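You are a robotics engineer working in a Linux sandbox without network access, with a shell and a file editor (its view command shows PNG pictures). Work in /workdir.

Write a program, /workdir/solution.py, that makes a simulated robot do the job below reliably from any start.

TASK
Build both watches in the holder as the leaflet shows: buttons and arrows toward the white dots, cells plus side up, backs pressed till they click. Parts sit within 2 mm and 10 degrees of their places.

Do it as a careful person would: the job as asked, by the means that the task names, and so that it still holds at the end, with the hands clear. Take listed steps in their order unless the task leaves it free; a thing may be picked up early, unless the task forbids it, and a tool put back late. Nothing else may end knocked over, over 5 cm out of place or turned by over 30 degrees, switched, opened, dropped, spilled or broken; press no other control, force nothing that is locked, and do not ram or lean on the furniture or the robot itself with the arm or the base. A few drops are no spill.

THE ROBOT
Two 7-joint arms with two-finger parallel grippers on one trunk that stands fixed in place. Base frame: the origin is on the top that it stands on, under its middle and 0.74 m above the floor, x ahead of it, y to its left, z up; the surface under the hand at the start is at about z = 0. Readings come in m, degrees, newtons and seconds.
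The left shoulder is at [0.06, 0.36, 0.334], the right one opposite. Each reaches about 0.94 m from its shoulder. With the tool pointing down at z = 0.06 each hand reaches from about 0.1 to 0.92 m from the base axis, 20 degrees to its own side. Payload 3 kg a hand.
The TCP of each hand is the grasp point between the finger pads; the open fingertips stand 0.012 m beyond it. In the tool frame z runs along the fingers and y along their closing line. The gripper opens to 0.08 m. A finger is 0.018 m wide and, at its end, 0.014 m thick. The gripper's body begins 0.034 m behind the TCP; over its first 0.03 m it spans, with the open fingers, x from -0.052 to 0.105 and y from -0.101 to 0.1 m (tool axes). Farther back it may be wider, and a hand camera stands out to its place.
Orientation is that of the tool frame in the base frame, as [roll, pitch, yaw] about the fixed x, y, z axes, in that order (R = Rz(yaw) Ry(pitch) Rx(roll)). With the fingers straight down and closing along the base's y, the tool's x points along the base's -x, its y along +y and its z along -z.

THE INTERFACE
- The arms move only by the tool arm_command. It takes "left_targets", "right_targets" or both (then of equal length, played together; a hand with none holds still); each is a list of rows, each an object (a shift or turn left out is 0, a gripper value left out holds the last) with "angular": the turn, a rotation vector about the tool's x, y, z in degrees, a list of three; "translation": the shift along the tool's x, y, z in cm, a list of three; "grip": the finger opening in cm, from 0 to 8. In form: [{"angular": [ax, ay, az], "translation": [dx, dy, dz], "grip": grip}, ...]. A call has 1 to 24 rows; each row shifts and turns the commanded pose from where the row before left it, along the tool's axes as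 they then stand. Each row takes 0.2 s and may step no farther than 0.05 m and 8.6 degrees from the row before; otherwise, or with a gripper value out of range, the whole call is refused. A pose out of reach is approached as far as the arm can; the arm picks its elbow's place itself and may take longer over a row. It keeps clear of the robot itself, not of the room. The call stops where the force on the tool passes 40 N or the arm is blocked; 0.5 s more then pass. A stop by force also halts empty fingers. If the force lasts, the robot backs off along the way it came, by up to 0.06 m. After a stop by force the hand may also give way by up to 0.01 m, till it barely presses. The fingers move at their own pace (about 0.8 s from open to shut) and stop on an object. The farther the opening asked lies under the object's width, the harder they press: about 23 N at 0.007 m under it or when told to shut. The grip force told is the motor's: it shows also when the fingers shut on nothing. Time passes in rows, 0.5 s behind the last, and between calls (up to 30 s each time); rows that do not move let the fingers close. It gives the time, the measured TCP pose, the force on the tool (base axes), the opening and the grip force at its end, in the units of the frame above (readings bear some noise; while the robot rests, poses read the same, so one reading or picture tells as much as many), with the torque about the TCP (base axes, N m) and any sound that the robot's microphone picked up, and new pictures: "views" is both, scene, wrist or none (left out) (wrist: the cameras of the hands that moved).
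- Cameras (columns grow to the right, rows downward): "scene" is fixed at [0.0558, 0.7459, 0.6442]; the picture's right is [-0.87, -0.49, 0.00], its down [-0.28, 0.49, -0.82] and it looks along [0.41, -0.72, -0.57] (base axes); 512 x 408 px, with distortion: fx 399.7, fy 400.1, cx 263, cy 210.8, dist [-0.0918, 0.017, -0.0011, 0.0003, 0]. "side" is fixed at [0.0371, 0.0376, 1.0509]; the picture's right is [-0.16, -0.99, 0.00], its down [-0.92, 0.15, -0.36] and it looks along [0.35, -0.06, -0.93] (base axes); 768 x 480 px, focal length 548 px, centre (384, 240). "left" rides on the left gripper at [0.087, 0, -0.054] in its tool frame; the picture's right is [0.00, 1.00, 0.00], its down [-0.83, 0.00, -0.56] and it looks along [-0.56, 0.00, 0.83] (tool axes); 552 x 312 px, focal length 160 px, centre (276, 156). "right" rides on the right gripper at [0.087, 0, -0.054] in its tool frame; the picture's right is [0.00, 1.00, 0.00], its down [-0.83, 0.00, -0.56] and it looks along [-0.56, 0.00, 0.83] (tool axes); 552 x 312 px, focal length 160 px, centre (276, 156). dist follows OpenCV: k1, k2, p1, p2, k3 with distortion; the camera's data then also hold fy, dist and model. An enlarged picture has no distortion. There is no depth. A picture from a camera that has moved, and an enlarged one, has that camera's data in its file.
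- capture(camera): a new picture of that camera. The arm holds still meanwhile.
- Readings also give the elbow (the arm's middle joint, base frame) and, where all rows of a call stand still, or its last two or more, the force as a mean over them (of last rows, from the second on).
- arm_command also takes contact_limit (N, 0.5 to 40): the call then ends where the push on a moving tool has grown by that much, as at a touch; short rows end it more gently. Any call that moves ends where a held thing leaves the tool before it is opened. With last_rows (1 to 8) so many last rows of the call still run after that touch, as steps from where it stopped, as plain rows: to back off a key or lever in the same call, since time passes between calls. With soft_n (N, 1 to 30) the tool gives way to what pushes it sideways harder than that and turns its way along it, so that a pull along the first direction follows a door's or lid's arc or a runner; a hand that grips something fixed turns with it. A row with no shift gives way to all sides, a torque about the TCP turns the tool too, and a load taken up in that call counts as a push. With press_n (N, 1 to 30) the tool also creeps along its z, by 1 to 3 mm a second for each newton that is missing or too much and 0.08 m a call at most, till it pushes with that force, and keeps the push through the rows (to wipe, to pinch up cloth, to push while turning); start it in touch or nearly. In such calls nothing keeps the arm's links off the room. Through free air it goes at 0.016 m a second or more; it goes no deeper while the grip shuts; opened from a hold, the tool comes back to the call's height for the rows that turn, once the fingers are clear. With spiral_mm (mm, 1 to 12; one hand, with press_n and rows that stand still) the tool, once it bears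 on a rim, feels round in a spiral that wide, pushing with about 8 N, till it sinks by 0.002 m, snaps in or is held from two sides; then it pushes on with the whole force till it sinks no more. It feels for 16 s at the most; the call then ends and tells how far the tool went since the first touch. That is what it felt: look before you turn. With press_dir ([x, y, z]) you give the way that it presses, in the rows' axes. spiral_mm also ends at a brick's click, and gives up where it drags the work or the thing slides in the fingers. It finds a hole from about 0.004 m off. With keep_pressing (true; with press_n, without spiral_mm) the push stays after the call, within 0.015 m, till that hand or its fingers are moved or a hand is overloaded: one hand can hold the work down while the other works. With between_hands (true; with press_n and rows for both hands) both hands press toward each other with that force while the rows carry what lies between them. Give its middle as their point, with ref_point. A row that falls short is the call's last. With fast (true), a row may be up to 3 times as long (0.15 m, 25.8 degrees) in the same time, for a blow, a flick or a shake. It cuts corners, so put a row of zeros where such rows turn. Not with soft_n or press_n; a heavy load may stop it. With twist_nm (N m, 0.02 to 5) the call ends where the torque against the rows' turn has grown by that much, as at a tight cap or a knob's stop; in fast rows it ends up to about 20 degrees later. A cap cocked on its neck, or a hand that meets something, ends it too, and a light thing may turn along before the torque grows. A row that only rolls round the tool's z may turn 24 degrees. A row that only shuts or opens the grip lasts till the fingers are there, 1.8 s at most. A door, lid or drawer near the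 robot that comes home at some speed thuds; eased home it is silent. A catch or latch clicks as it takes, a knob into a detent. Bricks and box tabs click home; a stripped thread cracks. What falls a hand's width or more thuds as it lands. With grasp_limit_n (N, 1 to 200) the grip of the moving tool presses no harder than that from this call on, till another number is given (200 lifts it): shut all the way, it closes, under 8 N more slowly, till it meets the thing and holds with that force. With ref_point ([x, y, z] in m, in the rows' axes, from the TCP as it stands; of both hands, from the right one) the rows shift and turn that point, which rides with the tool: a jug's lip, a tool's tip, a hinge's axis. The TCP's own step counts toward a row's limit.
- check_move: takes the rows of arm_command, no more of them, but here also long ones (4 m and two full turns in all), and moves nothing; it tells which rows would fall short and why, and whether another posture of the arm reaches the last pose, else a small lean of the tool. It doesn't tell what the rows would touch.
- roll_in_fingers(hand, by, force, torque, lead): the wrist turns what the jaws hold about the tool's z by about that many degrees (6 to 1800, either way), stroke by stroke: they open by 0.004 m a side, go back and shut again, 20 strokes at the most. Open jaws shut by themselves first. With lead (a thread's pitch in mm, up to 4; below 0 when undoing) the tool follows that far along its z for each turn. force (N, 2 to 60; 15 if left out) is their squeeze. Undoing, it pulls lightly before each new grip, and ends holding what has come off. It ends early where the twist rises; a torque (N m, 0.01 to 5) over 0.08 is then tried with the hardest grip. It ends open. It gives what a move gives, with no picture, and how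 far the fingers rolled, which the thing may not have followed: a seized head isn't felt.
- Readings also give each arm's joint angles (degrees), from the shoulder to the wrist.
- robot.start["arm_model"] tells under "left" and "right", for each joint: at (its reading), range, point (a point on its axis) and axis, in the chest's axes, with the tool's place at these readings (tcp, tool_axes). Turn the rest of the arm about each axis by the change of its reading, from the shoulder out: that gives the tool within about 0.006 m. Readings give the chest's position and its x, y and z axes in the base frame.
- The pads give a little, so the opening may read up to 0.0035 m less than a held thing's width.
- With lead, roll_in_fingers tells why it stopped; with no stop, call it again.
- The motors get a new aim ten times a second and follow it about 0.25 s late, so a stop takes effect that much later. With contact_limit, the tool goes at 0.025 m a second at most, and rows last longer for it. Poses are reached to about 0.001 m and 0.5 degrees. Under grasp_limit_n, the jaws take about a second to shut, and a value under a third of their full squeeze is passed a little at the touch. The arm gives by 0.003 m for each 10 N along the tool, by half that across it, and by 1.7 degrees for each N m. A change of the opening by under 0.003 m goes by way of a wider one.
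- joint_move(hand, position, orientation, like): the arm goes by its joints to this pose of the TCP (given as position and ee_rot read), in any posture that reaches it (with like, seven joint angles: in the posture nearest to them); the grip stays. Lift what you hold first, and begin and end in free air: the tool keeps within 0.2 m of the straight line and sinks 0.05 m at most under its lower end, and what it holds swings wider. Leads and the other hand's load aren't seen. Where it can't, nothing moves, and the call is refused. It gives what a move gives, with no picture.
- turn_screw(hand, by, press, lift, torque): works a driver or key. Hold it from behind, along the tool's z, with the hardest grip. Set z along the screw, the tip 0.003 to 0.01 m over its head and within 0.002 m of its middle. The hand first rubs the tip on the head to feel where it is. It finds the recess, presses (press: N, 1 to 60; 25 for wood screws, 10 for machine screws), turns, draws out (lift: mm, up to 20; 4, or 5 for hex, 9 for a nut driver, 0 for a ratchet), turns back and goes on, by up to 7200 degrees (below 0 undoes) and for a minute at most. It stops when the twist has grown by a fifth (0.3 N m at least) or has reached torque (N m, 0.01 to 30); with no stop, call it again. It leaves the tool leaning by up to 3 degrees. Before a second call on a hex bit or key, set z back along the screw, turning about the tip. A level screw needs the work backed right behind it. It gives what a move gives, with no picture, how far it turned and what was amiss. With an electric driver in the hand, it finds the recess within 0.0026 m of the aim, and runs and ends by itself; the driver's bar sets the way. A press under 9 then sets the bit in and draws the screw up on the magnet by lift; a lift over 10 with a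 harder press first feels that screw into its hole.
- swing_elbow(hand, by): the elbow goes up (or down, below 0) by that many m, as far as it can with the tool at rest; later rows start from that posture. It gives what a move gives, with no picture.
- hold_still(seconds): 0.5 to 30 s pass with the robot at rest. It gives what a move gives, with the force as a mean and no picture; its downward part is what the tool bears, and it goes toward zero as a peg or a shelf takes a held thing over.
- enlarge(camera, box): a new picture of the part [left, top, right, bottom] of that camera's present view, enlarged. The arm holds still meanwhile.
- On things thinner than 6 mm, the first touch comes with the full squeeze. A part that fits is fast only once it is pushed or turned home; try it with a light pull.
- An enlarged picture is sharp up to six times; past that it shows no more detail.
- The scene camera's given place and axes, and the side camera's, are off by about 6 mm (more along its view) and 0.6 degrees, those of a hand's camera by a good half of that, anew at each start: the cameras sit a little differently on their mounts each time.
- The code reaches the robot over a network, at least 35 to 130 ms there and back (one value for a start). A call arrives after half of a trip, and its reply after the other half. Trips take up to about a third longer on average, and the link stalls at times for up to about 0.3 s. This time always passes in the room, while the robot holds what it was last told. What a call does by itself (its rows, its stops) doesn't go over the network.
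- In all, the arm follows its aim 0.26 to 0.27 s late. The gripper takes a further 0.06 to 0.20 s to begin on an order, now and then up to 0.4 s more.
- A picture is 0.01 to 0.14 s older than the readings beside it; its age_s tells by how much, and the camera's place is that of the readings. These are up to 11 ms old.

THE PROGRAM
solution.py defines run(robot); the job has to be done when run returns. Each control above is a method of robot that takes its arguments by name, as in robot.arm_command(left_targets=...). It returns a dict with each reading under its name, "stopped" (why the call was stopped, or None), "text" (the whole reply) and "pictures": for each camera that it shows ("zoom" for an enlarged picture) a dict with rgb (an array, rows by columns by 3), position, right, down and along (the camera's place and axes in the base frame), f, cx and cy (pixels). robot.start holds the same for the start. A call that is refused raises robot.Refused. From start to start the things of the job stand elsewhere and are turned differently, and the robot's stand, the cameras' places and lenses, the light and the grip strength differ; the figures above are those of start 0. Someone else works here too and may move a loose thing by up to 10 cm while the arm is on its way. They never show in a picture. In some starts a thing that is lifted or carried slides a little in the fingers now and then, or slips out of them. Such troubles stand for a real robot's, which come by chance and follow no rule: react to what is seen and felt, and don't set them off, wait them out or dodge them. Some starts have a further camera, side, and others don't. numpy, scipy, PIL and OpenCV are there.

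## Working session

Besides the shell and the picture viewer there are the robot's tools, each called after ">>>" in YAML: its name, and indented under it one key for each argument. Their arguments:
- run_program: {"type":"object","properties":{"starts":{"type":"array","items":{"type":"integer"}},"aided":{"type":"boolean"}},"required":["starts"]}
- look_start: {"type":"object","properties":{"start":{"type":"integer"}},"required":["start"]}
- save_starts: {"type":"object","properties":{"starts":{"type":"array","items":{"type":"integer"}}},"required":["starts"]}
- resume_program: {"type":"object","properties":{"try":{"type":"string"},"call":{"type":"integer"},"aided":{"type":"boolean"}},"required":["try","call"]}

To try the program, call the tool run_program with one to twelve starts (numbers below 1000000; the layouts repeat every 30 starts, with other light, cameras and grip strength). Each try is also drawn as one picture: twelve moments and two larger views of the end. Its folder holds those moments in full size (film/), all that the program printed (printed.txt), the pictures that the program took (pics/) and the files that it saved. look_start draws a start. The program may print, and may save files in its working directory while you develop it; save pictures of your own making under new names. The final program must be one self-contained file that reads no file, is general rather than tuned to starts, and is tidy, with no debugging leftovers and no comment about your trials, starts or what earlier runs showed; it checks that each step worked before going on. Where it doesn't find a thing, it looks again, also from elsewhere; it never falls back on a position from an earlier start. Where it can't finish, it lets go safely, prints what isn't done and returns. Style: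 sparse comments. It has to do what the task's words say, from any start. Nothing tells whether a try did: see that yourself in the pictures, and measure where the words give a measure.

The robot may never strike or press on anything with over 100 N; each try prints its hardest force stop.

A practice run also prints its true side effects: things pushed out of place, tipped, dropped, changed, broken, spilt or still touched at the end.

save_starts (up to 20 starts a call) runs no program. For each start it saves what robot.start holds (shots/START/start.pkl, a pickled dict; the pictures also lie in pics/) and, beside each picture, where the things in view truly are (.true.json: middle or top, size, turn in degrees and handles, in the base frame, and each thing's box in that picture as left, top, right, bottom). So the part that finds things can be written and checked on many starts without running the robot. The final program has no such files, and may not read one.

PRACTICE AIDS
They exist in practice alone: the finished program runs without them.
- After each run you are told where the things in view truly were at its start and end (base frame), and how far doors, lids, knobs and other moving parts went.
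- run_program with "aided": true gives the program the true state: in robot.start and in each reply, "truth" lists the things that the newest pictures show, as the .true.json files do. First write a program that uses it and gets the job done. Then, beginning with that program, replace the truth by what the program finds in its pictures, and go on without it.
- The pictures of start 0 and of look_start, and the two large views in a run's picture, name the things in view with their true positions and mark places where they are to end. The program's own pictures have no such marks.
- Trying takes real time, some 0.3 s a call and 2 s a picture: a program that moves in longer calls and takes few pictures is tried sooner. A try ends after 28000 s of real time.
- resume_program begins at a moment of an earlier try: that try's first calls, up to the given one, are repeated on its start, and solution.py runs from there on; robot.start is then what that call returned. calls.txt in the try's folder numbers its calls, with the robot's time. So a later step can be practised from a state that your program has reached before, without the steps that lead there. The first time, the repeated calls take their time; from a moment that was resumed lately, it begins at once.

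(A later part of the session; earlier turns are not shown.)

>>> run_program:
  starts: [132,133,134,135,136,137,138,139,140,141,142,143]

```text
start 132: the program ran to its end; ended at 426 s after 334 calls; force stops 0; side effects: none; picture: runs/040_start132/film.png
truly, at the start (base frame, m): twin case holder middle [0.337, 0.079, 0.013], turned 82.0 degrees; teal watch shell middle [0.368, 0.334, 0.011], turned 15.0 degrees; green display board middle [0.356, -0.098, 0.014], turned -62.0 degrees; white spacer ring middle [0.29, -0.103, 0.015], turned -87.0 degrees; coin cell middle [0.228, -0.107, 0.015], turned -87.0 degrees; orange watch shell middle [0.179, 0.13, 0.007], turned -154.0 degrees; green display board middle [0.36, -0.166, 0.014], turned -107.0 degrees; white spacer ring middle [0.294, -0.171, 0.015], turned -87.0 degrees; coin cell middle [0.232, -0.174, 0.015], turned -47.0 degrees; steel back cover middle [0.35, 0.26, 0.015], turned -85.0 degrees; steel back cover middle [0.255, 0.252, 0.015], turned -85.0 degrees; watch leaflet middle [0.569, 0.141, 0.133], turned -87.0 degrees; case tray middle [0.3, 0.292, 0.006], turned -85.0 degrees
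truly, at the end (base frame, m): twin case holder middle [0.337, 0.079, 0.013], turned 82.0 degrees; teal watch shell middle [0.331, 0.035, 0.025], turned 78.0 degrees; green display board middle [0.331, 0.032, 0.022], turned 79.0 degrees; white spacer ring middle [0.331, 0.034, 0.026], turned -90.0 degrees; coin cell middle [0.331, 0.033, 0.026], turned -89.0 degrees; orange watch shell middle [0.345, 0.125, 0.025], turned 81.0 degrees; green display board middle [0.344, 0.123, 0.022], turned 80.0 degrees; white spacer ring middle [0.344, 0.124, 0.026], turned -88.0 degrees; coin cell middle [0.344, 0.124, 0.026], turned -48.0 degrees; steel back cover middle [0.344, 0.124, 0.033], turned -85.0 degrees; steel back cover middle [0.331, 0.034, 0.033], turned -89.0 degrees; case tray middle [0.3, 0.292, 0.006], turned -85.0 degrees
Both watches are built.

start 133: the program ran to its end; ended at 552 s after 402 calls; force stops 0; side effects: none; picture: runs/040_start133/film.png
truly, at the start (base frame, m): twin case holder middle [0.142, 0.034, 0.013], turned -82.0 degrees; teal watch shell middle [0.38, 0.123, 0.007], turned 83.0 degrees; green display board middle [0.361, -0.153, 0.014], turned -65.0 degrees; white spacer ring middle [0.295, -0.155, 0.015], turned -90.0 degrees; coin cell middle [0.233, -0.155, 0.015], turned -90.0 degrees; orange watch shell middle [0.282, 0.011, 0.007], turned 82.0 degrees; green display board middle [0.362, -0.221, 0.014], turned -110.0 degrees; white spacer ring middle [0.296, -0.223, 0.015], turned -90.0 degrees; coin cell middle [0.234, -0.223, 0.015], turned -50.0 degrees; steel back cover middle [0.338, 0.209, 0.015], turned -90.0 degrees; steel back cover middle [0.242, 0.209, 0.015], turned -90.0 degrees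; watch leaflet middle [0.567, 0.002, 0.133], turned -84.0 degrees; movement tray middle [0.296, -0.189, 0.006], turned -90.0 degrees
truly, at the end (base frame, m): twin case holder middle [0.142, 0.034, 0.013], turned -82.0 degrees; teal watch shell middle [0.136, 0.078, 0.025], turned -83.0 degrees; green display board middle [0.146, -0.009, 0.022], turned -77.0 degrees; white spacer ring middle [0.147, -0.01, 0.026], turned -66.0 degrees; coin cell middle [0.146, -0.011, 0.026], turned -112.0 degrees; orange watch shell middle [0.147, -0.012, 0.025], turned -79.0 degrees; green display board middle [0.136, 0.08, 0.022], turned -83.0 degrees; white spacer ring middle [0.136, 0.079, 0.026], turned -90.0 degrees; coin cell middle [0.136, 0.079, 0.026], turned -61.0 degrees; steel back cover middle [0.147, -0.011, 0.033], turned -93.0 degrees; steel back cover middle [0.136, 0.079, 0.033], turned -125.0 degrees
Both watches are built.

start 134: the program ran to its end; ended at 445 s after 353 calls; force stops 0; side effects: none; picture: runs/040_start134/film.png
truly, at the start (base frame, m): twin case holder middle [0.219, 0.033, 0.013], turned -23.0 degrees; teal watch shell middle [0.419, -0.027, 0.007], turned -71.0 degrees; green display board middle [0.405, -0.15, 0.014], turned -65.0 degrees; white spacer ring middle [0.34, -0.151, 0.015], turned -90.0 degrees; coin cell middle [0.278, -0.151, 0.015], turned -90.0 degrees; orange watch shell middle [0.23, 0.395, 0.007], turned 161.0 degrees; green display board middle [0.406, -0.218, 0.014], turned -110.0 degrees; white spacer ring middle [0.34, -0.219, 0.015], turned -90.0 degrees; coin cell middle [0.278, -0.219, 0.015], turned -50.0 degrees; steel back cover middle [0.39, 0.206, 0.015], turned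 -88.0 degrees; steel back cover middle [0.294, 0.203, 0.015], turned -88.0 degrees; watch leaflet middle [0.631, 0.103, 0.133], turned -96.0 degrees; movement tray middle [0.34, -0.185, 0.006], turned -90.0 degrees
truly, at the end (base frame, m): twin case holder middle [0.219, 0.033, 0.013], turned -23.0 degrees; teal watch shell middle [0.179, 0.05, 0.025], turned -22.0 degrees; green display board middle [0.26, 0.015, 0.022], turned -25.0 degrees; white spacer ring middle [0.261, 0.015, 0.026], turned -91.0 degrees; coin cell middle [0.26, 0.015, 0.026], turned -92.0 degrees; orange watch shell middle [0.262, 0.015, 0.025], turned -26.0 degrees; green display board middle [0.177, 0.051, 0.022], turned -21.0 degrees; white spacer ring middle [0.178, 0.05, 0.026], turned -106.0 degrees; coin cell middle [0.178, 0.05, 0.026], turned -75.0 degrees; steel back cover middle [0.178, 0.05, 0.033], turned -89.0 degrees; steel back cover middle [0.261, 0.015, 0.033], turned -93.0 degrees
Both watches are built.

start 135: the program ran to its end; ended at 573 s after 429 calls; force stops 0; side effects: none; picture: runs/040_start135/film.png
truly, at the start (base frame, m): twin case holder middle [0.22, -0.016, 0.013], turned -171.0 degrees; teal watch shell middle [0.368, 0.237, 0.011], turned -72.0 degrees; green display board middle [0.351, -0.198, 0.014], turned -63.0 degrees; white spacer ring middle [0.286, -0.201, 0.015], turned -88.0 degrees; coin cell middle [0.224, -0.203, 0.015], turned -88.0 degrees; orange watch shell middle [0.367, 0.018, 0.007], turned 65.0 degrees; green display board middle [0.354, -0.266, 0.014], turned -108.0 degrees; white spacer ring middle [0.288, -0.269, 0.015], turned -88.0 degrees; coin cell middle [0.226, -0.271, 0.015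], turned -48.0 degrees; steel back cover middle [0.338, 0.159, 0.015], turned -90.0 degrees; steel back cover middle [0.242, 0.159, 0.015], turned -90.0 degrees; watch leaflet middle [0.595, 0.043, 0.133], turned -86.0 degrees; movement tray middle [0.287, -0.235, 0.006], turned -88.0 degrees; case tray middle [0.29, 0.195, 0.006], turned -90.0 degrees
truly, at the end (base frame, m): twin case holder middle [0.22, -0.016, 0.013], turned -171.0 degrees; teal watch shell middle [0.263, -0.01, 0.025], turned -172.0 degrees; green display board middle [0.266, -0.009, 0.022], turned -172.0 degrees; white spacer ring middle [0.265, -0.01, 0.026], turned -90.0 degrees; coin cell middle [0.175, -0.024, 0.026], turned -128.0 degrees; orange watch shell middle [0.174, -0.023, 0.025], turned -171.0 degrees; green display board middle [0.177, -0.023, 0.022], turned -170.0 degrees; white spacer ring middle [0.176, -0.023, 0.026], turned -95.0 degrees; coin cell middle [0.265, -0.01, 0.026], turned -48.0 degrees; steel back cover middle [0.176, -0.023, 0.033], turned -61.0 degrees; steel back cover middle [0.265, -0.009, 0.033], turned -90.0 degrees
Looking again: the shell is not where it was.
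Both watches are built.

start 136: the program ran to its end; ended at 466 s after 352 calls; force stops 0; side effects: none; picture: runs/040_start136/film.png
truly, at the start (base frame, m): twin case holder middle [0.279, 0.05, 0.013], turned 147.0 degrees; teal watch shell middle [0.348, 0.457, 0.007], turned 132.0 degrees; green display board middle [0.405, -0.1, 0.014], turned -65.0 degrees; white spacer ring middle [0.34, -0.101, 0.015], turned -90.0 degrees; coin cell middle [0.278, -0.101, 0.015], turned -90.0 degrees; orange watch shell middle [0.428, 0.166, 0.007], turned 30.0 degrees; green display board middle [0.406, -0.168, 0.014], turned -110.0 degrees; white spacer ring middle [0.34, -0.169, 0.015], turned -90.0 degrees; coin cell middle [0.278, -0.169, 0.015], turned -50.0 degrees; steel back cover middle [0.388, 0.259, 0.015], turned -90.0 degrees; steel back cover middle [0.292, 0.259, 0.015], turned -90.0 degrees; watch leaflet middle [0.622, -0.017, 0.133], turned -102.0 degrees; case tray middle [0.34, 0.295, 0.006], turned -90.0 degrees
truly, at the end (base frame, m): twin case holder middle [0.279, 0.05, 0.013], turned 147.0 degrees; teal watch shell middle [0.316, 0.026, 0.025], turned 147.0 degrees; green display board middle [0.318, 0.025, 0.022], turned 145.0 degrees; white spacer ring middle [0.317, 0.026, 0.026], turned -91.0 degrees; coin cell middle [0.317, 0.026, 0.026], turned -92.0 degrees; orange watch shell middle [0.24, 0.075, 0.025], turned 147.0 degrees; green display board middle [0.242, 0.073, 0.022], turned 147.0 degrees; white spacer ring middle [0.241, 0.074, 0.026], turned -87.0 degrees; coin cell middle [0.241, 0.074, 0.026], turned -48.0 degrees; steel back cover middle [0.317, 0.026, 0.033], turned -90.0 degrees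; steel back cover middle [0.241, 0.074, 0.033], turned -89.0 degrees; case tray middle [0.34, 0.295, 0.006], turned -90.0 degrees
Both watches are built.

start 137: the program ran to its end; ended at 523 s after 391 calls; force stops 0; side effects: none; picture: runs/040_start137/film.png
truly, at the start (base frame, m): twin case holder middle [0.341, -0.059, 0.013], turned 16.0 degrees; teal watch shell middle [0.254, 0.064, 0.007], turned -85.0 degrees; green display board middle [0.406, -0.2, 0.014], turned -65.0 degrees; white spacer ring middle [0.34, -0.201, 0.015], turned -90.0 degrees; coin cell middle [0.278, -0.201, 0.015], turned -90.0 degrees; orange watch shell middle [0.428, 0.313, 0.007], turned 175.0 degrees; green display board middle [0.407, -0.268, 0.014], turned -110.0 degrees; white spacer ring middle [0.34, -0.269, 0.015], turned -90.0 degrees; coin cell middle [0.278, -0.269, 0.015], turned -50.0 degrees; steel back cover middle [0.388, 0.159, 0.015], turned -90.0 degrees; steel back cover middle [0.292, 0.159, 0.015], turned -90.0 degrees; watch leaflet middle [0.607, -0.147, 0.133], turned -100.0 degrees; case tray middle [0.34, 0.195, 0.006], turned -90.0 degrees; movement tray middle [0.34, -0.235, 0.006], turned -90.0 degrees
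truly, at the end (base frame, m): twin case holder middle [0.341, -0.059, 0.013], turned 16.0 degrees; teal watch shell middle [0.299, -0.071, 0.025], turned 16.0 degrees; green display board middle [0.383, -0.047, 0.022], turned 17.0 degrees; white spacer ring middle [0.298, -0.071, 0.026], turned -90.0 degrees; coin cell middle [0.298, -0.071, 0.026], turned -91.0 degrees; orange watch shell middle [0.386, -0.046, 0.025], turned 17.0 degrees; green display board middle [0.297, -0.071, 0.022], turned 16.0 degrees; white spacer ring middle [0.385, -0.047, 0.026], turned -77.0 degrees; coin cell middle [0.385, -0.047, 0.026], turned -50.0 degrees; steel back cover middle [0.385, -0.047, 0.033], turned -81.0 degrees; steel back cover middle [0.298, -0.071, 0.033], turned -90.0 degrees
Looking again: the right hand did not get through: stopped in row 8 (right hand): the held thing left the tool; the commanded pose is now the measured one.
Both watches are built.

start 138: the program ran to its end; ended at 438 s after 362 calls; force stops 0; side effects: none; picture: runs/040_start138/film.png
truly, at the start (base frame, m): twin case holder middle [0.267, -0.001, 0.013], turned -14.0 degrees; teal watch shell middle [0.393, 0.109, 0.007], turned 140.0 degrees; green display board middle [0.406, -0.15, 0.014], turned -65.0 degrees; white spacer ring middle [0.34, -0.151, 0.015], turned -90.0 degrees; coin cell middle [0.278, -0.151, 0.015], turned -90.0 degrees; orange watch shell middle [0.436, -0.02, 0.007], turned 128.0 degrees; green display board middle [0.406, -0.218, 0.014], turned -110.0 degrees; white spacer ring middle [0.34, -0.219, 0.015], turned -90.0 degrees; coin cell middle [0.278, -0.219, 0.015], turned -50.0 degrees; steel back cover middle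 [0.388, 0.209, 0.015], turned -90.0 degrees; steel back cover middle [0.292, 0.209, 0.015], turned -90.0 degrees; watch leaflet middle [0.633, 0.101, 0.133], turned -95.0 degrees; case tray middle [0.34, 0.245, 0.006], turned -90.0 degrees; movement tray middle [0.34, -0.185, 0.006], turned -90.0 degrees
truly, at the end (base frame, m): twin case holder middle [0.267, -0.001, 0.013], turned -14.0 degrees; teal watch shell middle [0.225, 0.009, 0.025], turned -14.0 degrees; green display board middle [0.31, -0.012, 0.022], turned -14.0 degrees; white spacer ring middle [0.311, -0.012, 0.026], turned -89.0 degrees; coin cell middle [0.31, -0.013, 0.026], turned -89.0 degrees; orange watch shell middle [0.312, -0.013, 0.025], turned -14.0 degrees; green display board middle [0.222, 0.01, 0.022], turned -13.0 degrees; white spacer ring middle [0.223, 0.009, 0.026], turned -90.0 degrees; coin cell middle [0.223, 0.009, 0.026], turned -50.0 degrees; steel back cover middle [0.311, -0.012, 0.033], turned -89.0 degrees; steel back cover middle [0.223, 0.01, 0.033], turned -84.0 degrees
Both watches are built.

start 139: the program ran to its end; ended at 448 s after 346 calls; force stops 0; side effects: none; picture: runs/040_start139/film.png
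truly, at the start (base frame, m): twin case holder middle [0.29, -0.016, 0.013], turned -12.0 degrees; teal watch shell middle [0.431, 0.019, 0.007], turned -108.0 degrees; green display board middle [0.411, -0.141, 0.014], turned -63.0 degrees; white spacer ring middle [0.346, -0.144, 0.015], turned -88.0 degrees; coin cell middle [0.284, -0.146, 0.015], turned -88.0 degrees; orange watch shell middle [0.198, 0.272, 0.007], turned -128.0 degrees; green display board middle [0.415, -0.209, 0.014], turned -108.0 degrees; white spacer ring middle [0.348, -0.212, 0.015], turned -88.0 degrees; coin cell middle [0.286, -0.214, 0.015], turned -48.0 degrees; steel back cover middle [0.393, 0.2, 0.015], turned -96.0 degrees; steel back cover middle [0.298, 0.21, 0.015], turned -96.0 degrees; watch leaflet middle [0.622, 0.054, 0.133], turned -89.0 degrees; movement tray middle [0.347, -0.178, 0.006], turned -88.0 degrees; case tray middle [0.349, 0.241, 0.006], turned -96.0 degrees
truly, at the end (base frame, m): twin case holder middle [0.29, -0.016, 0.013], turned -12.0 degrees; teal watch shell middle [0.248, -0.006, 0.025], turned -11.0 degrees; green display board middle [0.334, -0.024, 0.022], turned -11.0 degrees; white spacer ring middle [0.334, -0.024, 0.026], turned -91.0 degrees; coin cell middle [0.334, -0.024, 0.026], turned -90.0 degrees; orange watch shell middle [0.336, -0.025, 0.025], turned -11.0 degrees; green display board middle [0.245, -0.006, 0.022], turned -12.0 degrees; white spacer ring middle [0.247, -0.006, 0.026], turned -88.0 degrees; coin cell middle [0.247, -0.007, 0.026], turned -48.0 degrees; steel back cover middle [0.335, -0.025, 0.033], turned -96.0 degrees; steel back cover middle [0.247, -0.006, 0.033], turned -96.0 degrees
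Both watches are built.

start 140: the program ran to its end; ended at 500 s after 387 calls; force stops 0; side effects: none; picture: runs/040_start140/film.png
truly, at the start (base frame, m): twin case holder middle [0.17, 0.075, 0.013], turned 172.0 degrees; teal watch shell middle [0.388, 0.276, 0.011], turned -82.0 degrees; green display board middle [0.413, -0.145, 0.014], turned -67.0 degrees; white spacer ring middle [0.347, -0.144, 0.015], turned -92.0 degrees; coin cell middle [0.285, -0.143, 0.015], turned -92.0 degrees; orange watch shell middle [0.334, 0.385, 0.007], turned -156.0 degrees; green display board middle [0.412, -0.213, 0.014], turned -112.0 degrees; white spacer ring middle [0.345, -0.212, 0.015], turned -92.0 degrees; coin cell middle [0.283, -0.211, 0.015], turned -52.0 degrees; steel back cover middle [0.388, 0.209, 0.015], turned -90.0 degrees; steel back cover middle [0.292, 0.209, 0.015], turned -90.0 degrees; watch leaflet middle [0.617, 0.041, 0.133], turned -99.0 degrees; movement tray middle [0.346, -0.178, 0.006], turned -92.0 degrees
truly, at the end (base frame, m): twin case holder middle [0.17, 0.075, 0.013], turned 172.0 degrees; teal watch shell middle [0.213, 0.069, 0.025], turned 175.0 degrees; green display board middle [0.216, 0.069, 0.022], turned 175.0 degrees; white spacer ring middle [0.214, 0.069, 0.026], turned -88.0 degrees; coin cell middle [0.215, 0.069, 0.026], turned -89.0 degrees; orange watch shell middle [0.123, 0.082, 0.025], turned 172.0 degrees; green display board middle [0.126, 0.081, 0.022], turned 173.0 degrees; white spacer ring middle [0.125, 0.082, 0.026], turned -91.0 degrees; coin cell middle [0.125, 0.082, 0.026], turned -51.0 degrees; steel back cover middle [0.125, 0.081, 0.033], turned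 -130.0 degrees; steel back cover middle [0.215, 0.069, 0.033], turned -86.0 degrees
Both watches are built.

start 141: the program ran to its end; ended at 429 s after 337 calls; force stops 0; side effects: none; picture: runs/040_start141/film.png
truly, at the start (base frame, m): twin case holder middle [0.194, -0.052, 0.013], turned 7.0 degrees; teal watch shell middle [0.162, 0.094, 0.007], turned 162.0 degrees; green display board middle [0.408, -0.195, 0.014], turned -63.0 degrees; white spacer ring middle [0.343, -0.198, 0.015], turned -88.0 degrees; coin cell middle [0.281, -0.2, 0.015], turned -88.0 degrees; orange watch shell middle [0.383, -0.002, 0.007], turned 69.0 degrees; green display board middle [0.411, -0.263, 0.014], turned -108.0 degrees; white spacer ring middle [0.345, -0.266, 0.015], turned -88.0 degrees; coin cell middle [0.283, -0.268, 0.015], turned -48.0 degrees; steel back cover middle [0.388, 0.159, 0.015], turned -90.0 degrees; steel back cover middle [0.292, 0.159, 0.015], turned -90.0 degrees; watch leaflet middle [0.623, -0.082, 0.133], turned -97.0 degrees; case tray middle [0.34, 0.195, 0.006], turned -90.0 degrees; movement tray middle [0.344, -0.232, 0.006], turned -88.0 degrees
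truly, at the end (base frame, m): twin case holder middle [0.194, -0.052, 0.013], turned 7.0 degrees; teal watch shell middle [0.151, -0.056, 0.025], turned 5.0 degrees; green display board middle [0.239, -0.046, 0.022], turned 6.0 degrees; white spacer ring middle [0.24, -0.046, 0.026], turned -88.0 degrees; coin cell middle [0.241, -0.046, 0.026], turned -87.0 degrees; orange watch shell middle [0.241, -0.046, 0.025], turned 6.0 degrees; green display board middle [0.149, -0.056, 0.022], turned 6.0 degrees; white spacer ring middle [0.15, -0.056, 0.026], turned -87.0 degrees; coin cell middle [0.15, -0.056, 0.026], turned -34.0 degrees; steel back cover middle [0.15, -0.056, 0.033], turned -42.0 degrees; steel back cover middle [0.24, -0.046, 0.033], turned -90.0 degrees; movement tray middle [0.344, -0.232, 0.006], turned -88.0 degrees; case tray middle [0.34, 0.195, 0.006], turned -90.0 degrees
Looking again: the shell is not where it was.
The hand is not back at rest: the right hand did not get through: out of reach.
Both watches are built.

start 142: the program ran to its end; ended at 447 s after 349 calls; force stops 0; side effects: none; picture: runs/040_start142/film.png
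truly, at the start (base frame, m): twin case holder middle [0.305, 0.015, 0.013], turned 176.0 degrees; teal watch shell middle [0.217, 0.417, 0.007], turned 119.0 degrees; green display board middle [0.305, -0.15, 0.014], turned -65.0 degrees; white spacer ring middle [0.24, -0.151, 0.015], turned -90.0 degrees; coin cell middle [0.178, -0.151, 0.015], turned -90.0 degrees; orange watch shell middle [0.144, -0.001, 0.007], turned -152.0 degrees; green display board middle [0.306, -0.218, 0.014], turned -110.0 degrees; white spacer ring middle [0.24, -0.219, 0.015], turned -90.0 degrees; coin cell middle [0.178, -0.219, 0.015], turned -50.0 degrees; steel back cover middle [0.288, 0.209, 0.015], turned -90.0 degrees; steel back cover middle [0.192, 0.209, 0.015], turned -90.0 degrees; watch leaflet middle [0.512, 0.091, 0.133], turned -90.0 degrees; movement tray middle [0.24, -0.185, 0.006], turned -90.0 degrees
truly, at the end (base frame, m): twin case holder middle [0.305, 0.015, 0.013], turned 176.0 degrees; teal watch shell middle [0.349, 0.012, 0.025], turned 178.0 degrees; green display board middle [0.351, 0.012, 0.022], turned 177.0 degrees; white spacer ring middle [0.261, 0.018, 0.026], turned -93.0 degrees; coin cell middle [0.26, 0.018, 0.026], turned -93.0 degrees; orange watch shell middle [0.259, 0.018, 0.025], turned 176.0 degrees; green display board middle [0.262, 0.018, 0.022], turned 176.0 degrees; white spacer ring middle [0.35, 0.012, 0.026], turned -87.0 degrees; coin cell middle [0.35, 0.013, 0.026], turned 101.0 degrees; steel back cover middle [0.26, 0.018, 0.033], turned -90.0 degrees; steel back cover middle [0.35, 0.012, 0.033], turned 145.0 degrees
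Both watches are built.

start 143: the program ran to its end; ended at 386 s after 326 calls; force stops 0; side effects: none; picture: runs/040_start143/film.png
truly, at the start (base frame, m): twin case holder middle [0.33, -0.033, 0.013], turned -175.0 degrees; teal watch shell middle [0.242, 0.122, 0.007], turned -136.0 degrees; green display board middle [0.405, -0.15, 0.014], turned -65.0 degrees; white spacer ring middle [0.34, -0.151, 0.015], turned -90.0 degrees; coin cell middle [0.278, -0.151, 0.015], turned -90.0 degrees; orange watch shell middle [0.452, 0.353, 0.007], turned 139.0 degrees; green display board middle [0.406, -0.218, 0.014], turned -110.0 degrees; white spacer ring middle [0.34, -0.219, 0.015], turned -90.0 degrees; coin cell middle [0.278, -0.219, 0.015], turned -50.0 degrees; steel back cover middle [0.38, 0.2, 0.015], turned -102.0 degrees; steel back cover middle [0.286, 0.22, 0.015], turned -102.0 degrees; watch leaflet middle [0.606, -0.106, 0.133], turned -90.0 degrees; movement tray middle [0.34, -0.185, 0.006], turned -90.0 degrees; case tray middle [0.341, 0.245, 0.006], turned -102.0 degrees
truly, at the end (base frame, m): twin case holder middle [0.33, -0.033, 0.013], turned -175.0 degrees; teal watch shell middle [0.374, -0.029, 0.025], turned -171.0 degrees; green display board middle [0.377, -0.028, 0.022], turned -169.0 degrees; white spacer ring middle [0.286, -0.036, 0.026], turned -86.0 degrees; coin cell middle [0.286, -0.036, 0.026], turned -91.0 degrees; orange watch shell middle [0.284, -0.036, 0.025], turned -174.0 degrees; green display board middle [0.287, -0.036, 0.022], turned -175.0 degrees; white spacer ring middle [0.375, -0.029, 0.026], turned -83.0 degrees; coin cell middle [0.375, -0.028, 0.026],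 turned -41.0 degrees; steel back cover middle [0.375, -0.029, 0.033], turned -96.0 degrees; steel back cover middle [0.286, -0.036, 0.033], turned -94.0 degrees
Both watches are built.
```

```bash
cd /workdir
tail -22 runs/040_start141/calls.txt | tr '\n' ';'; ls runs/040_start141/pics | tail -6; cat runs/040_start141/pics/$(ls runs/040_start141/pics | grep json | tail -1) | tr -d ' \n' | cut -c1-500
```

```text
316 397.9 s arm_command;317 400.1 s arm_command;318 401.7 s arm_command;319 403.5 s arm_command;320 404.9 s arm_command;321 406.8 s arm_command;322 406.8 s enlarge;323 407.0 s enlarge;324 407.3 s check_move;325 410.2 s arm_command;326 410.3 s enlarge;327 414.7 s arm_command;328 415.9 s arm_command;329 417.4 s arm_command;330 418.6 s arm_command;331 420.0 s arm_command;332 423.6 s arm_command;333 424.9 s arm_command;334 426.5 s arm_command;335 426.6 s enlarge;336 427.9 s arm_command;337 429.1 s arm_command;361_zoom.json
361_zoom.png
364_zoom.json
364_zoom.png
374_zoom.json
374_zoom.png
{"position":[0.1333,-0.1508,0.1152],"right":[-0.9844,0.1762,0.0013],"down":[0.1314,0.7292,0.6716],"along":[0.1173,0.6613,-0.741],"f":579.1,"cx":256.2,"cy":145.2,"age_s":0.039}
```

View /workdir/runs/040_start141/film.png

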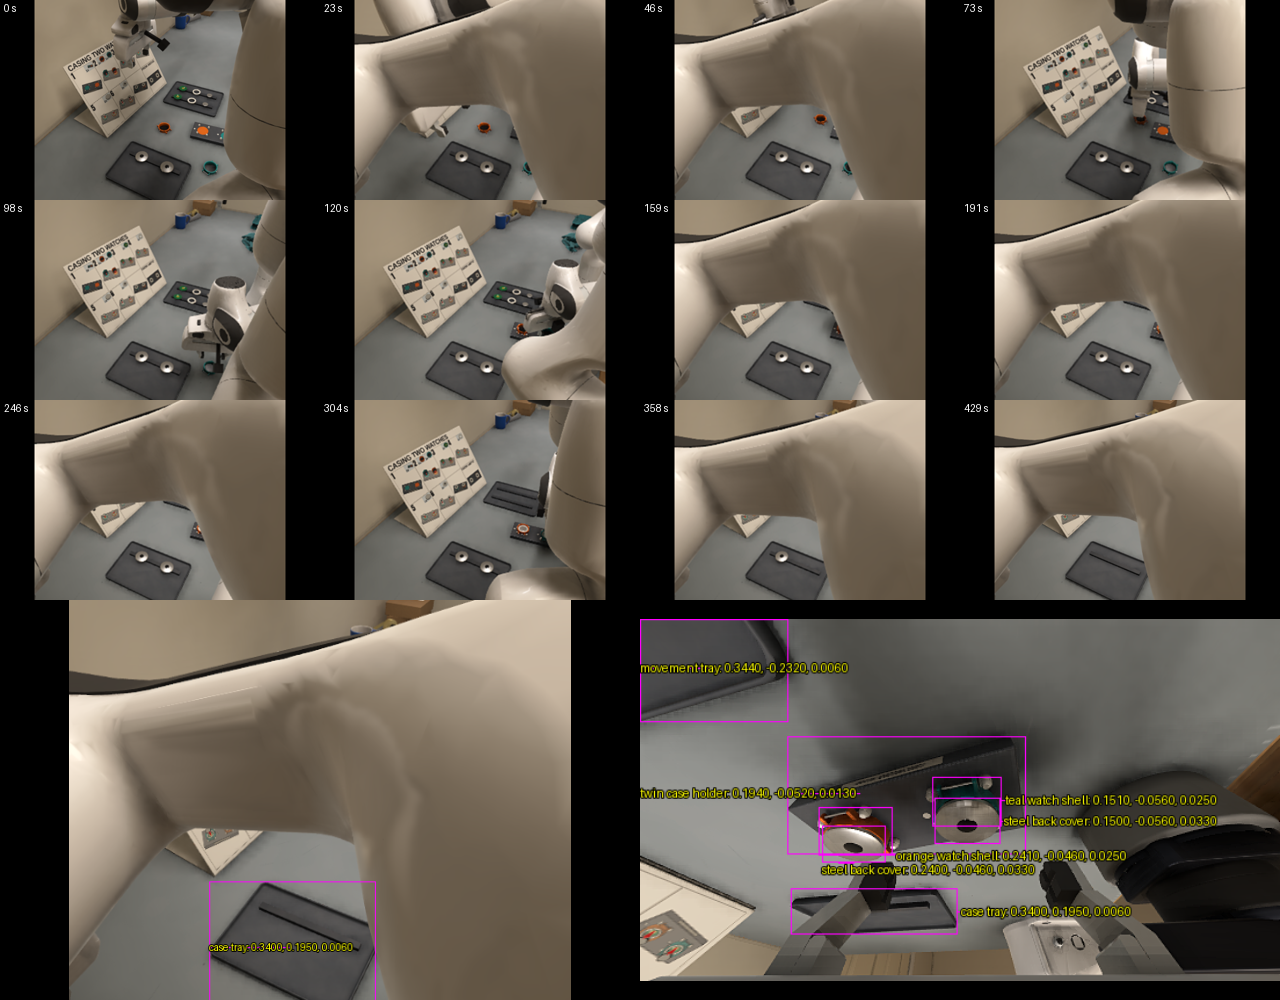

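```bash
cd /workdir && ls && wc -l dev/src/*.py solution.py
```

```text
dev
pics
runs
shots
solution.py
start0
view
   429 dev/src/a_vision.py
   167 dev/src/b_hands.py
   154 dev/src/c_table.py
   180 dev/src/d_plan.py
   567 dev/src/e_job.py
  1497 solution.py
  2994 total
```

```bash
cd /workdir && cat dev/src/b_hands.py
```

```text
# ---------------------------------------------------------------- hands

TIP = 12 * MM  # fingertips beyond the TCP
OPEN = 0.08
ASKEW = 5 * DEG
SQUEEZE = 8  # newtons; more can shoot a thin disc out of the fingers
MEETING = np.array([0.36, 0, 0.3])
STILL = {'translation': [0, 0, 0]}
CAMERA = Pose((0.086, 0, -0.053), turn((0, -34.23 * DEG, 0)) @ turn(UP * 90 * DEG))


class Trouble(Exception):
    """A step did not work out."""


def down(p, yaw, lean=0.0):
    """The tool pointing down; at yaw 0 its camera is on the robot's side and looks ahead."""
    return Pose(p, turn(UP * yaw) @ turn((0, lean + np.pi, 0)))


def finger_solid(width):
    def solid(P):
        x, y, z = np.moveaxis(P / MM, -1, 0)
        y = abs(y) - width / MM / 2
        return (abs(x + 0.6) < 10) & (z < 13) & (y > np.where(z > -7, -0.7, 7)) & (y < 16 - 0.45 * np.minimum(z + 4, 0))
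    return solid


def finger_seams(width):
    """Where the dark pads meet the bright fingers."""
    front, top = width / MM / 2 + 9.87, width / MM / 2 + 8.48
    ends = [((8.1, front, -4.3), (8.1, front, 9.3)), ((6.4, top, -5.3), (-7.6, top, -5.3))]
    edges = [line(*np.multiply(pair, (1, side, 1))) for pair in ends for side in (-1, 1)]
    return Model('fingers', edges, lambda P: np.zeros(P.shape[:-1], bool))


class Hand:
    def __init__(self, robot, name):
        self.robot, self.name, self.side = robot, name, 1 if name == 'left' else -1
        self.shoulder, self.rest = np.array([0.06, 0.36 * self.side, 0]), (0.355, 0.566 * self.side, 0.33)
        self.berth = MEETING + (0, 0.25 * self.side, 0)
        self.lens, self.mount = robot.start['pictures'][name], CAMERA
        self.load, self.lost, self.lean, self.clicks, self.parked = None, False, 0.0, 0, False
        self.read(robot.start)
        self.aim, self.posture = self.pose, self.joints

    def read(self, reply):
        turned = Rotation.from_euler('xyz', reply[f'{self.name}_ee_rot'], degrees=True)
        self.pose = Pose(reply[f'{self.name}_position'], turned.as_matrix())
        self.width, self.joints = reply[f'{self.name}_width'], np.array(reply[f'{self.name}_joint angles']) * DEG
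        self.force, self.stopped = np.array(reply[f'{self.name}_force']), reply.get('stopped')
        self.lost |= 'left the tool' in str(self.stopped)
        self.clicks += any(word in str(reply.get('heard')) for word in ('snap', 'click'))

    def bearing(self, p):
        return np.arctan2(p[..., 1] - self.shoulder[1], p[..., 0] - self.shoulder[0])

    @property
    def yaw(self):
        """The yaw as in down(), with whole turns counted the way the last joint is wound."""
        wound = self.bearing(self.pose.p) + self.side * self.joints[6]
        return wound + wrap(np.arctan2(-self.pose.R[0, 1], self.pose.R[1, 1]) - wound)

    def holds(self):
        return self.load is not None and self.width > self.load.model.radius and not self.lost

    def holds_well(self):
        return self.load.share > 0.6 and (self.pose @ self.load.pose).tilt < ASKEW

    def rows(self, poses, step, swing=8 * DEG):
        rows, at = [], self.aim
        for pose in poses:
            shift, angle = pose.p - at.p, rotvec(at.R.T @ pose.R)
            n = int(max(norm(shift) / step, norm(angle) / swing)) + 1
            rows += [{'translation': (shift @ at.R @ turn(angle * i / n) * 100 / n).tolist(),
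                      'angular': (angle / n / DEG).tolist()} for i in range(n)]
            at = pose
        return rows

    def can_reach(self, poses):
        return 'fall short' not in self.robot.check_move(**{f'{self.name}_targets': self.rows(poses, 9, np.pi)})['text']

    def command(self, rows, **options):
        self.read(self.robot.arm_command(**{f'{self.name}_targets': rows}, **options))
        return not self.stopped

    def move(self, *poses, step=0.04, grip=None, **options):
        """Goes through the poses and comes to rest; tells whether it got to the last."""
        rows = self.rows(poses, step) + [STILL] * 2
        if grip is not None:
            rows[0] = {**rows[0], 'grip': grip * 100}
        done = all(self.command(rows[i:i + 24], **options) for i in range(0, len(rows), 24))
        miss = poses[-1].p - self.pose.p
        done = done and norm(miss) < 12 * MM and norm(rotvec(self.pose.R.T @ poses[-1].R)) < 4 * DEG
        self.aim = poses[-1].shifted(-miss * (0.8 if norm(miss) > 1.5 * MM else 0.4)) if done else self.pose
        self.parked = False
        return done

    def go(self, *poses, **options):
        if not self.move(*poses, **options):
            raise Trouble(f'the {self.name} hand did not get through: {self.stopped or "out of reach"}')

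    def lower(self, goal, across, along):
        """Creeps down onto a pose and retries till the reading agrees; tells whether the way was free."""
        for attempt in range(4):
            if attempt and not self.move(goal.shifted(3 * MM * UP)):
                return False
            if not self.move(goal, step=2 * MM, contact_limit=3):
                return False
            miss = goal.p - self.pose.p
            if norm(miss[:2]) < across and abs(miss[2]) < along:
                break
        return True

    def rise(self, height, **options):
        return self.move(Pose([*self.pose.p[:2], max(height, self.pose.p[2])], self.aim.R), **options)

    def sideways(self, back, roll):
        """The tool level and pointing at the other hand, this far back from where the two meet."""
        R = turn((-self.side * np.pi / 2, 0, 0)) @ down(MEETING, self.side * roll).R
        return Pose(MEETING + (0, back * self.side, 0), R)

    def contorted(self):
        return abs(self.joints[2]) > 75 * DEG

    def straighten(self):
        """Brings the elbow back into its usual posture, with the tool where it is."""
        angles = Rotation.from_matrix(self.pose.R).as_euler('xyz', degrees=True)
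        with suppress(self.robot.Refused):
            self.read(self.robot.joint_move(hand=self.name, position=self.pose.p.tolist(), orientation=angles.tolist(),
                                            like=(self.posture / DEG).tolist()))
            self.aim = self.pose

    def grip(self, width):
        return self.command([{'grip': width * 100}] * (2 if width else 5), grasp_limit_n=SQUEEZE)

    def snap(self, points):
        """An enlarged picture that shows these points."""
        wide = Shot(self.lens, self.pose @ self.mount)
        uv = wide.project(points)
        half = wide.size * np.clip((np.ptp(uv, axis=0) / wide.size).max(), 1 / 6, 1) / 2
        middle = np.clip((uv.max(0) + uv.min(0)) / 2, half, wide.size - half)
        return self.enlarge(np.rint(np.r_[middle - half, middle + half]).astype(int).tolist())

    def enlarge(self, box):
        picture = self.robot.enlarge(camera=self.name, box=box)['pictures']['zoom']
        axes = Rotation.from_matrix(np.c_[picture['right'], picture['down'], picture['along']]).as_matrix()
        self.pose = Pose(self.pose.p, axes @ CAMERA.R.T)
        return Shot(picture, self.pose @ self.mount, [(finger_solid(self.width), self.pose)])

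    def calibrate(self):
        """Finds how the camera sits on the hand from the open fingers in its picture."""
        seams = finger_seams(self.width)
        points = seams.rows[:, :3]
        shot = self.snap(self.pose(np.r_[points * 1.2, points]))
        shot.screens, shot.rgb = [], 60 * np.log(shot.rgb + 10)
        g = np.arange(-10, 10.1, 0.8) * MM
        shifts = np.stack(np.meshgrid(g, g, g), -1).reshape(-1, 1, 3)
        outward = np.sign(points) * [0, 0.8 * MM, 0]
        inner, outer = (shot.sample(shot.project(self.pose(points + k * outward + shifts))).mean(-1) for k in (-1, 1))
        guess = self.pose @ Pose(shifts[np.minimum(outer - inner, 40).mean(1).argmax(), 0])
        seen, share = fit(shot, seams, guess, (2 * MM, 0.4 * DEG), (1.0, 0.6, 0.4, 0.4))
        if share > 0.7:
            self.mount = seen.inv() @ shot.camera
        return share > 0.7
```

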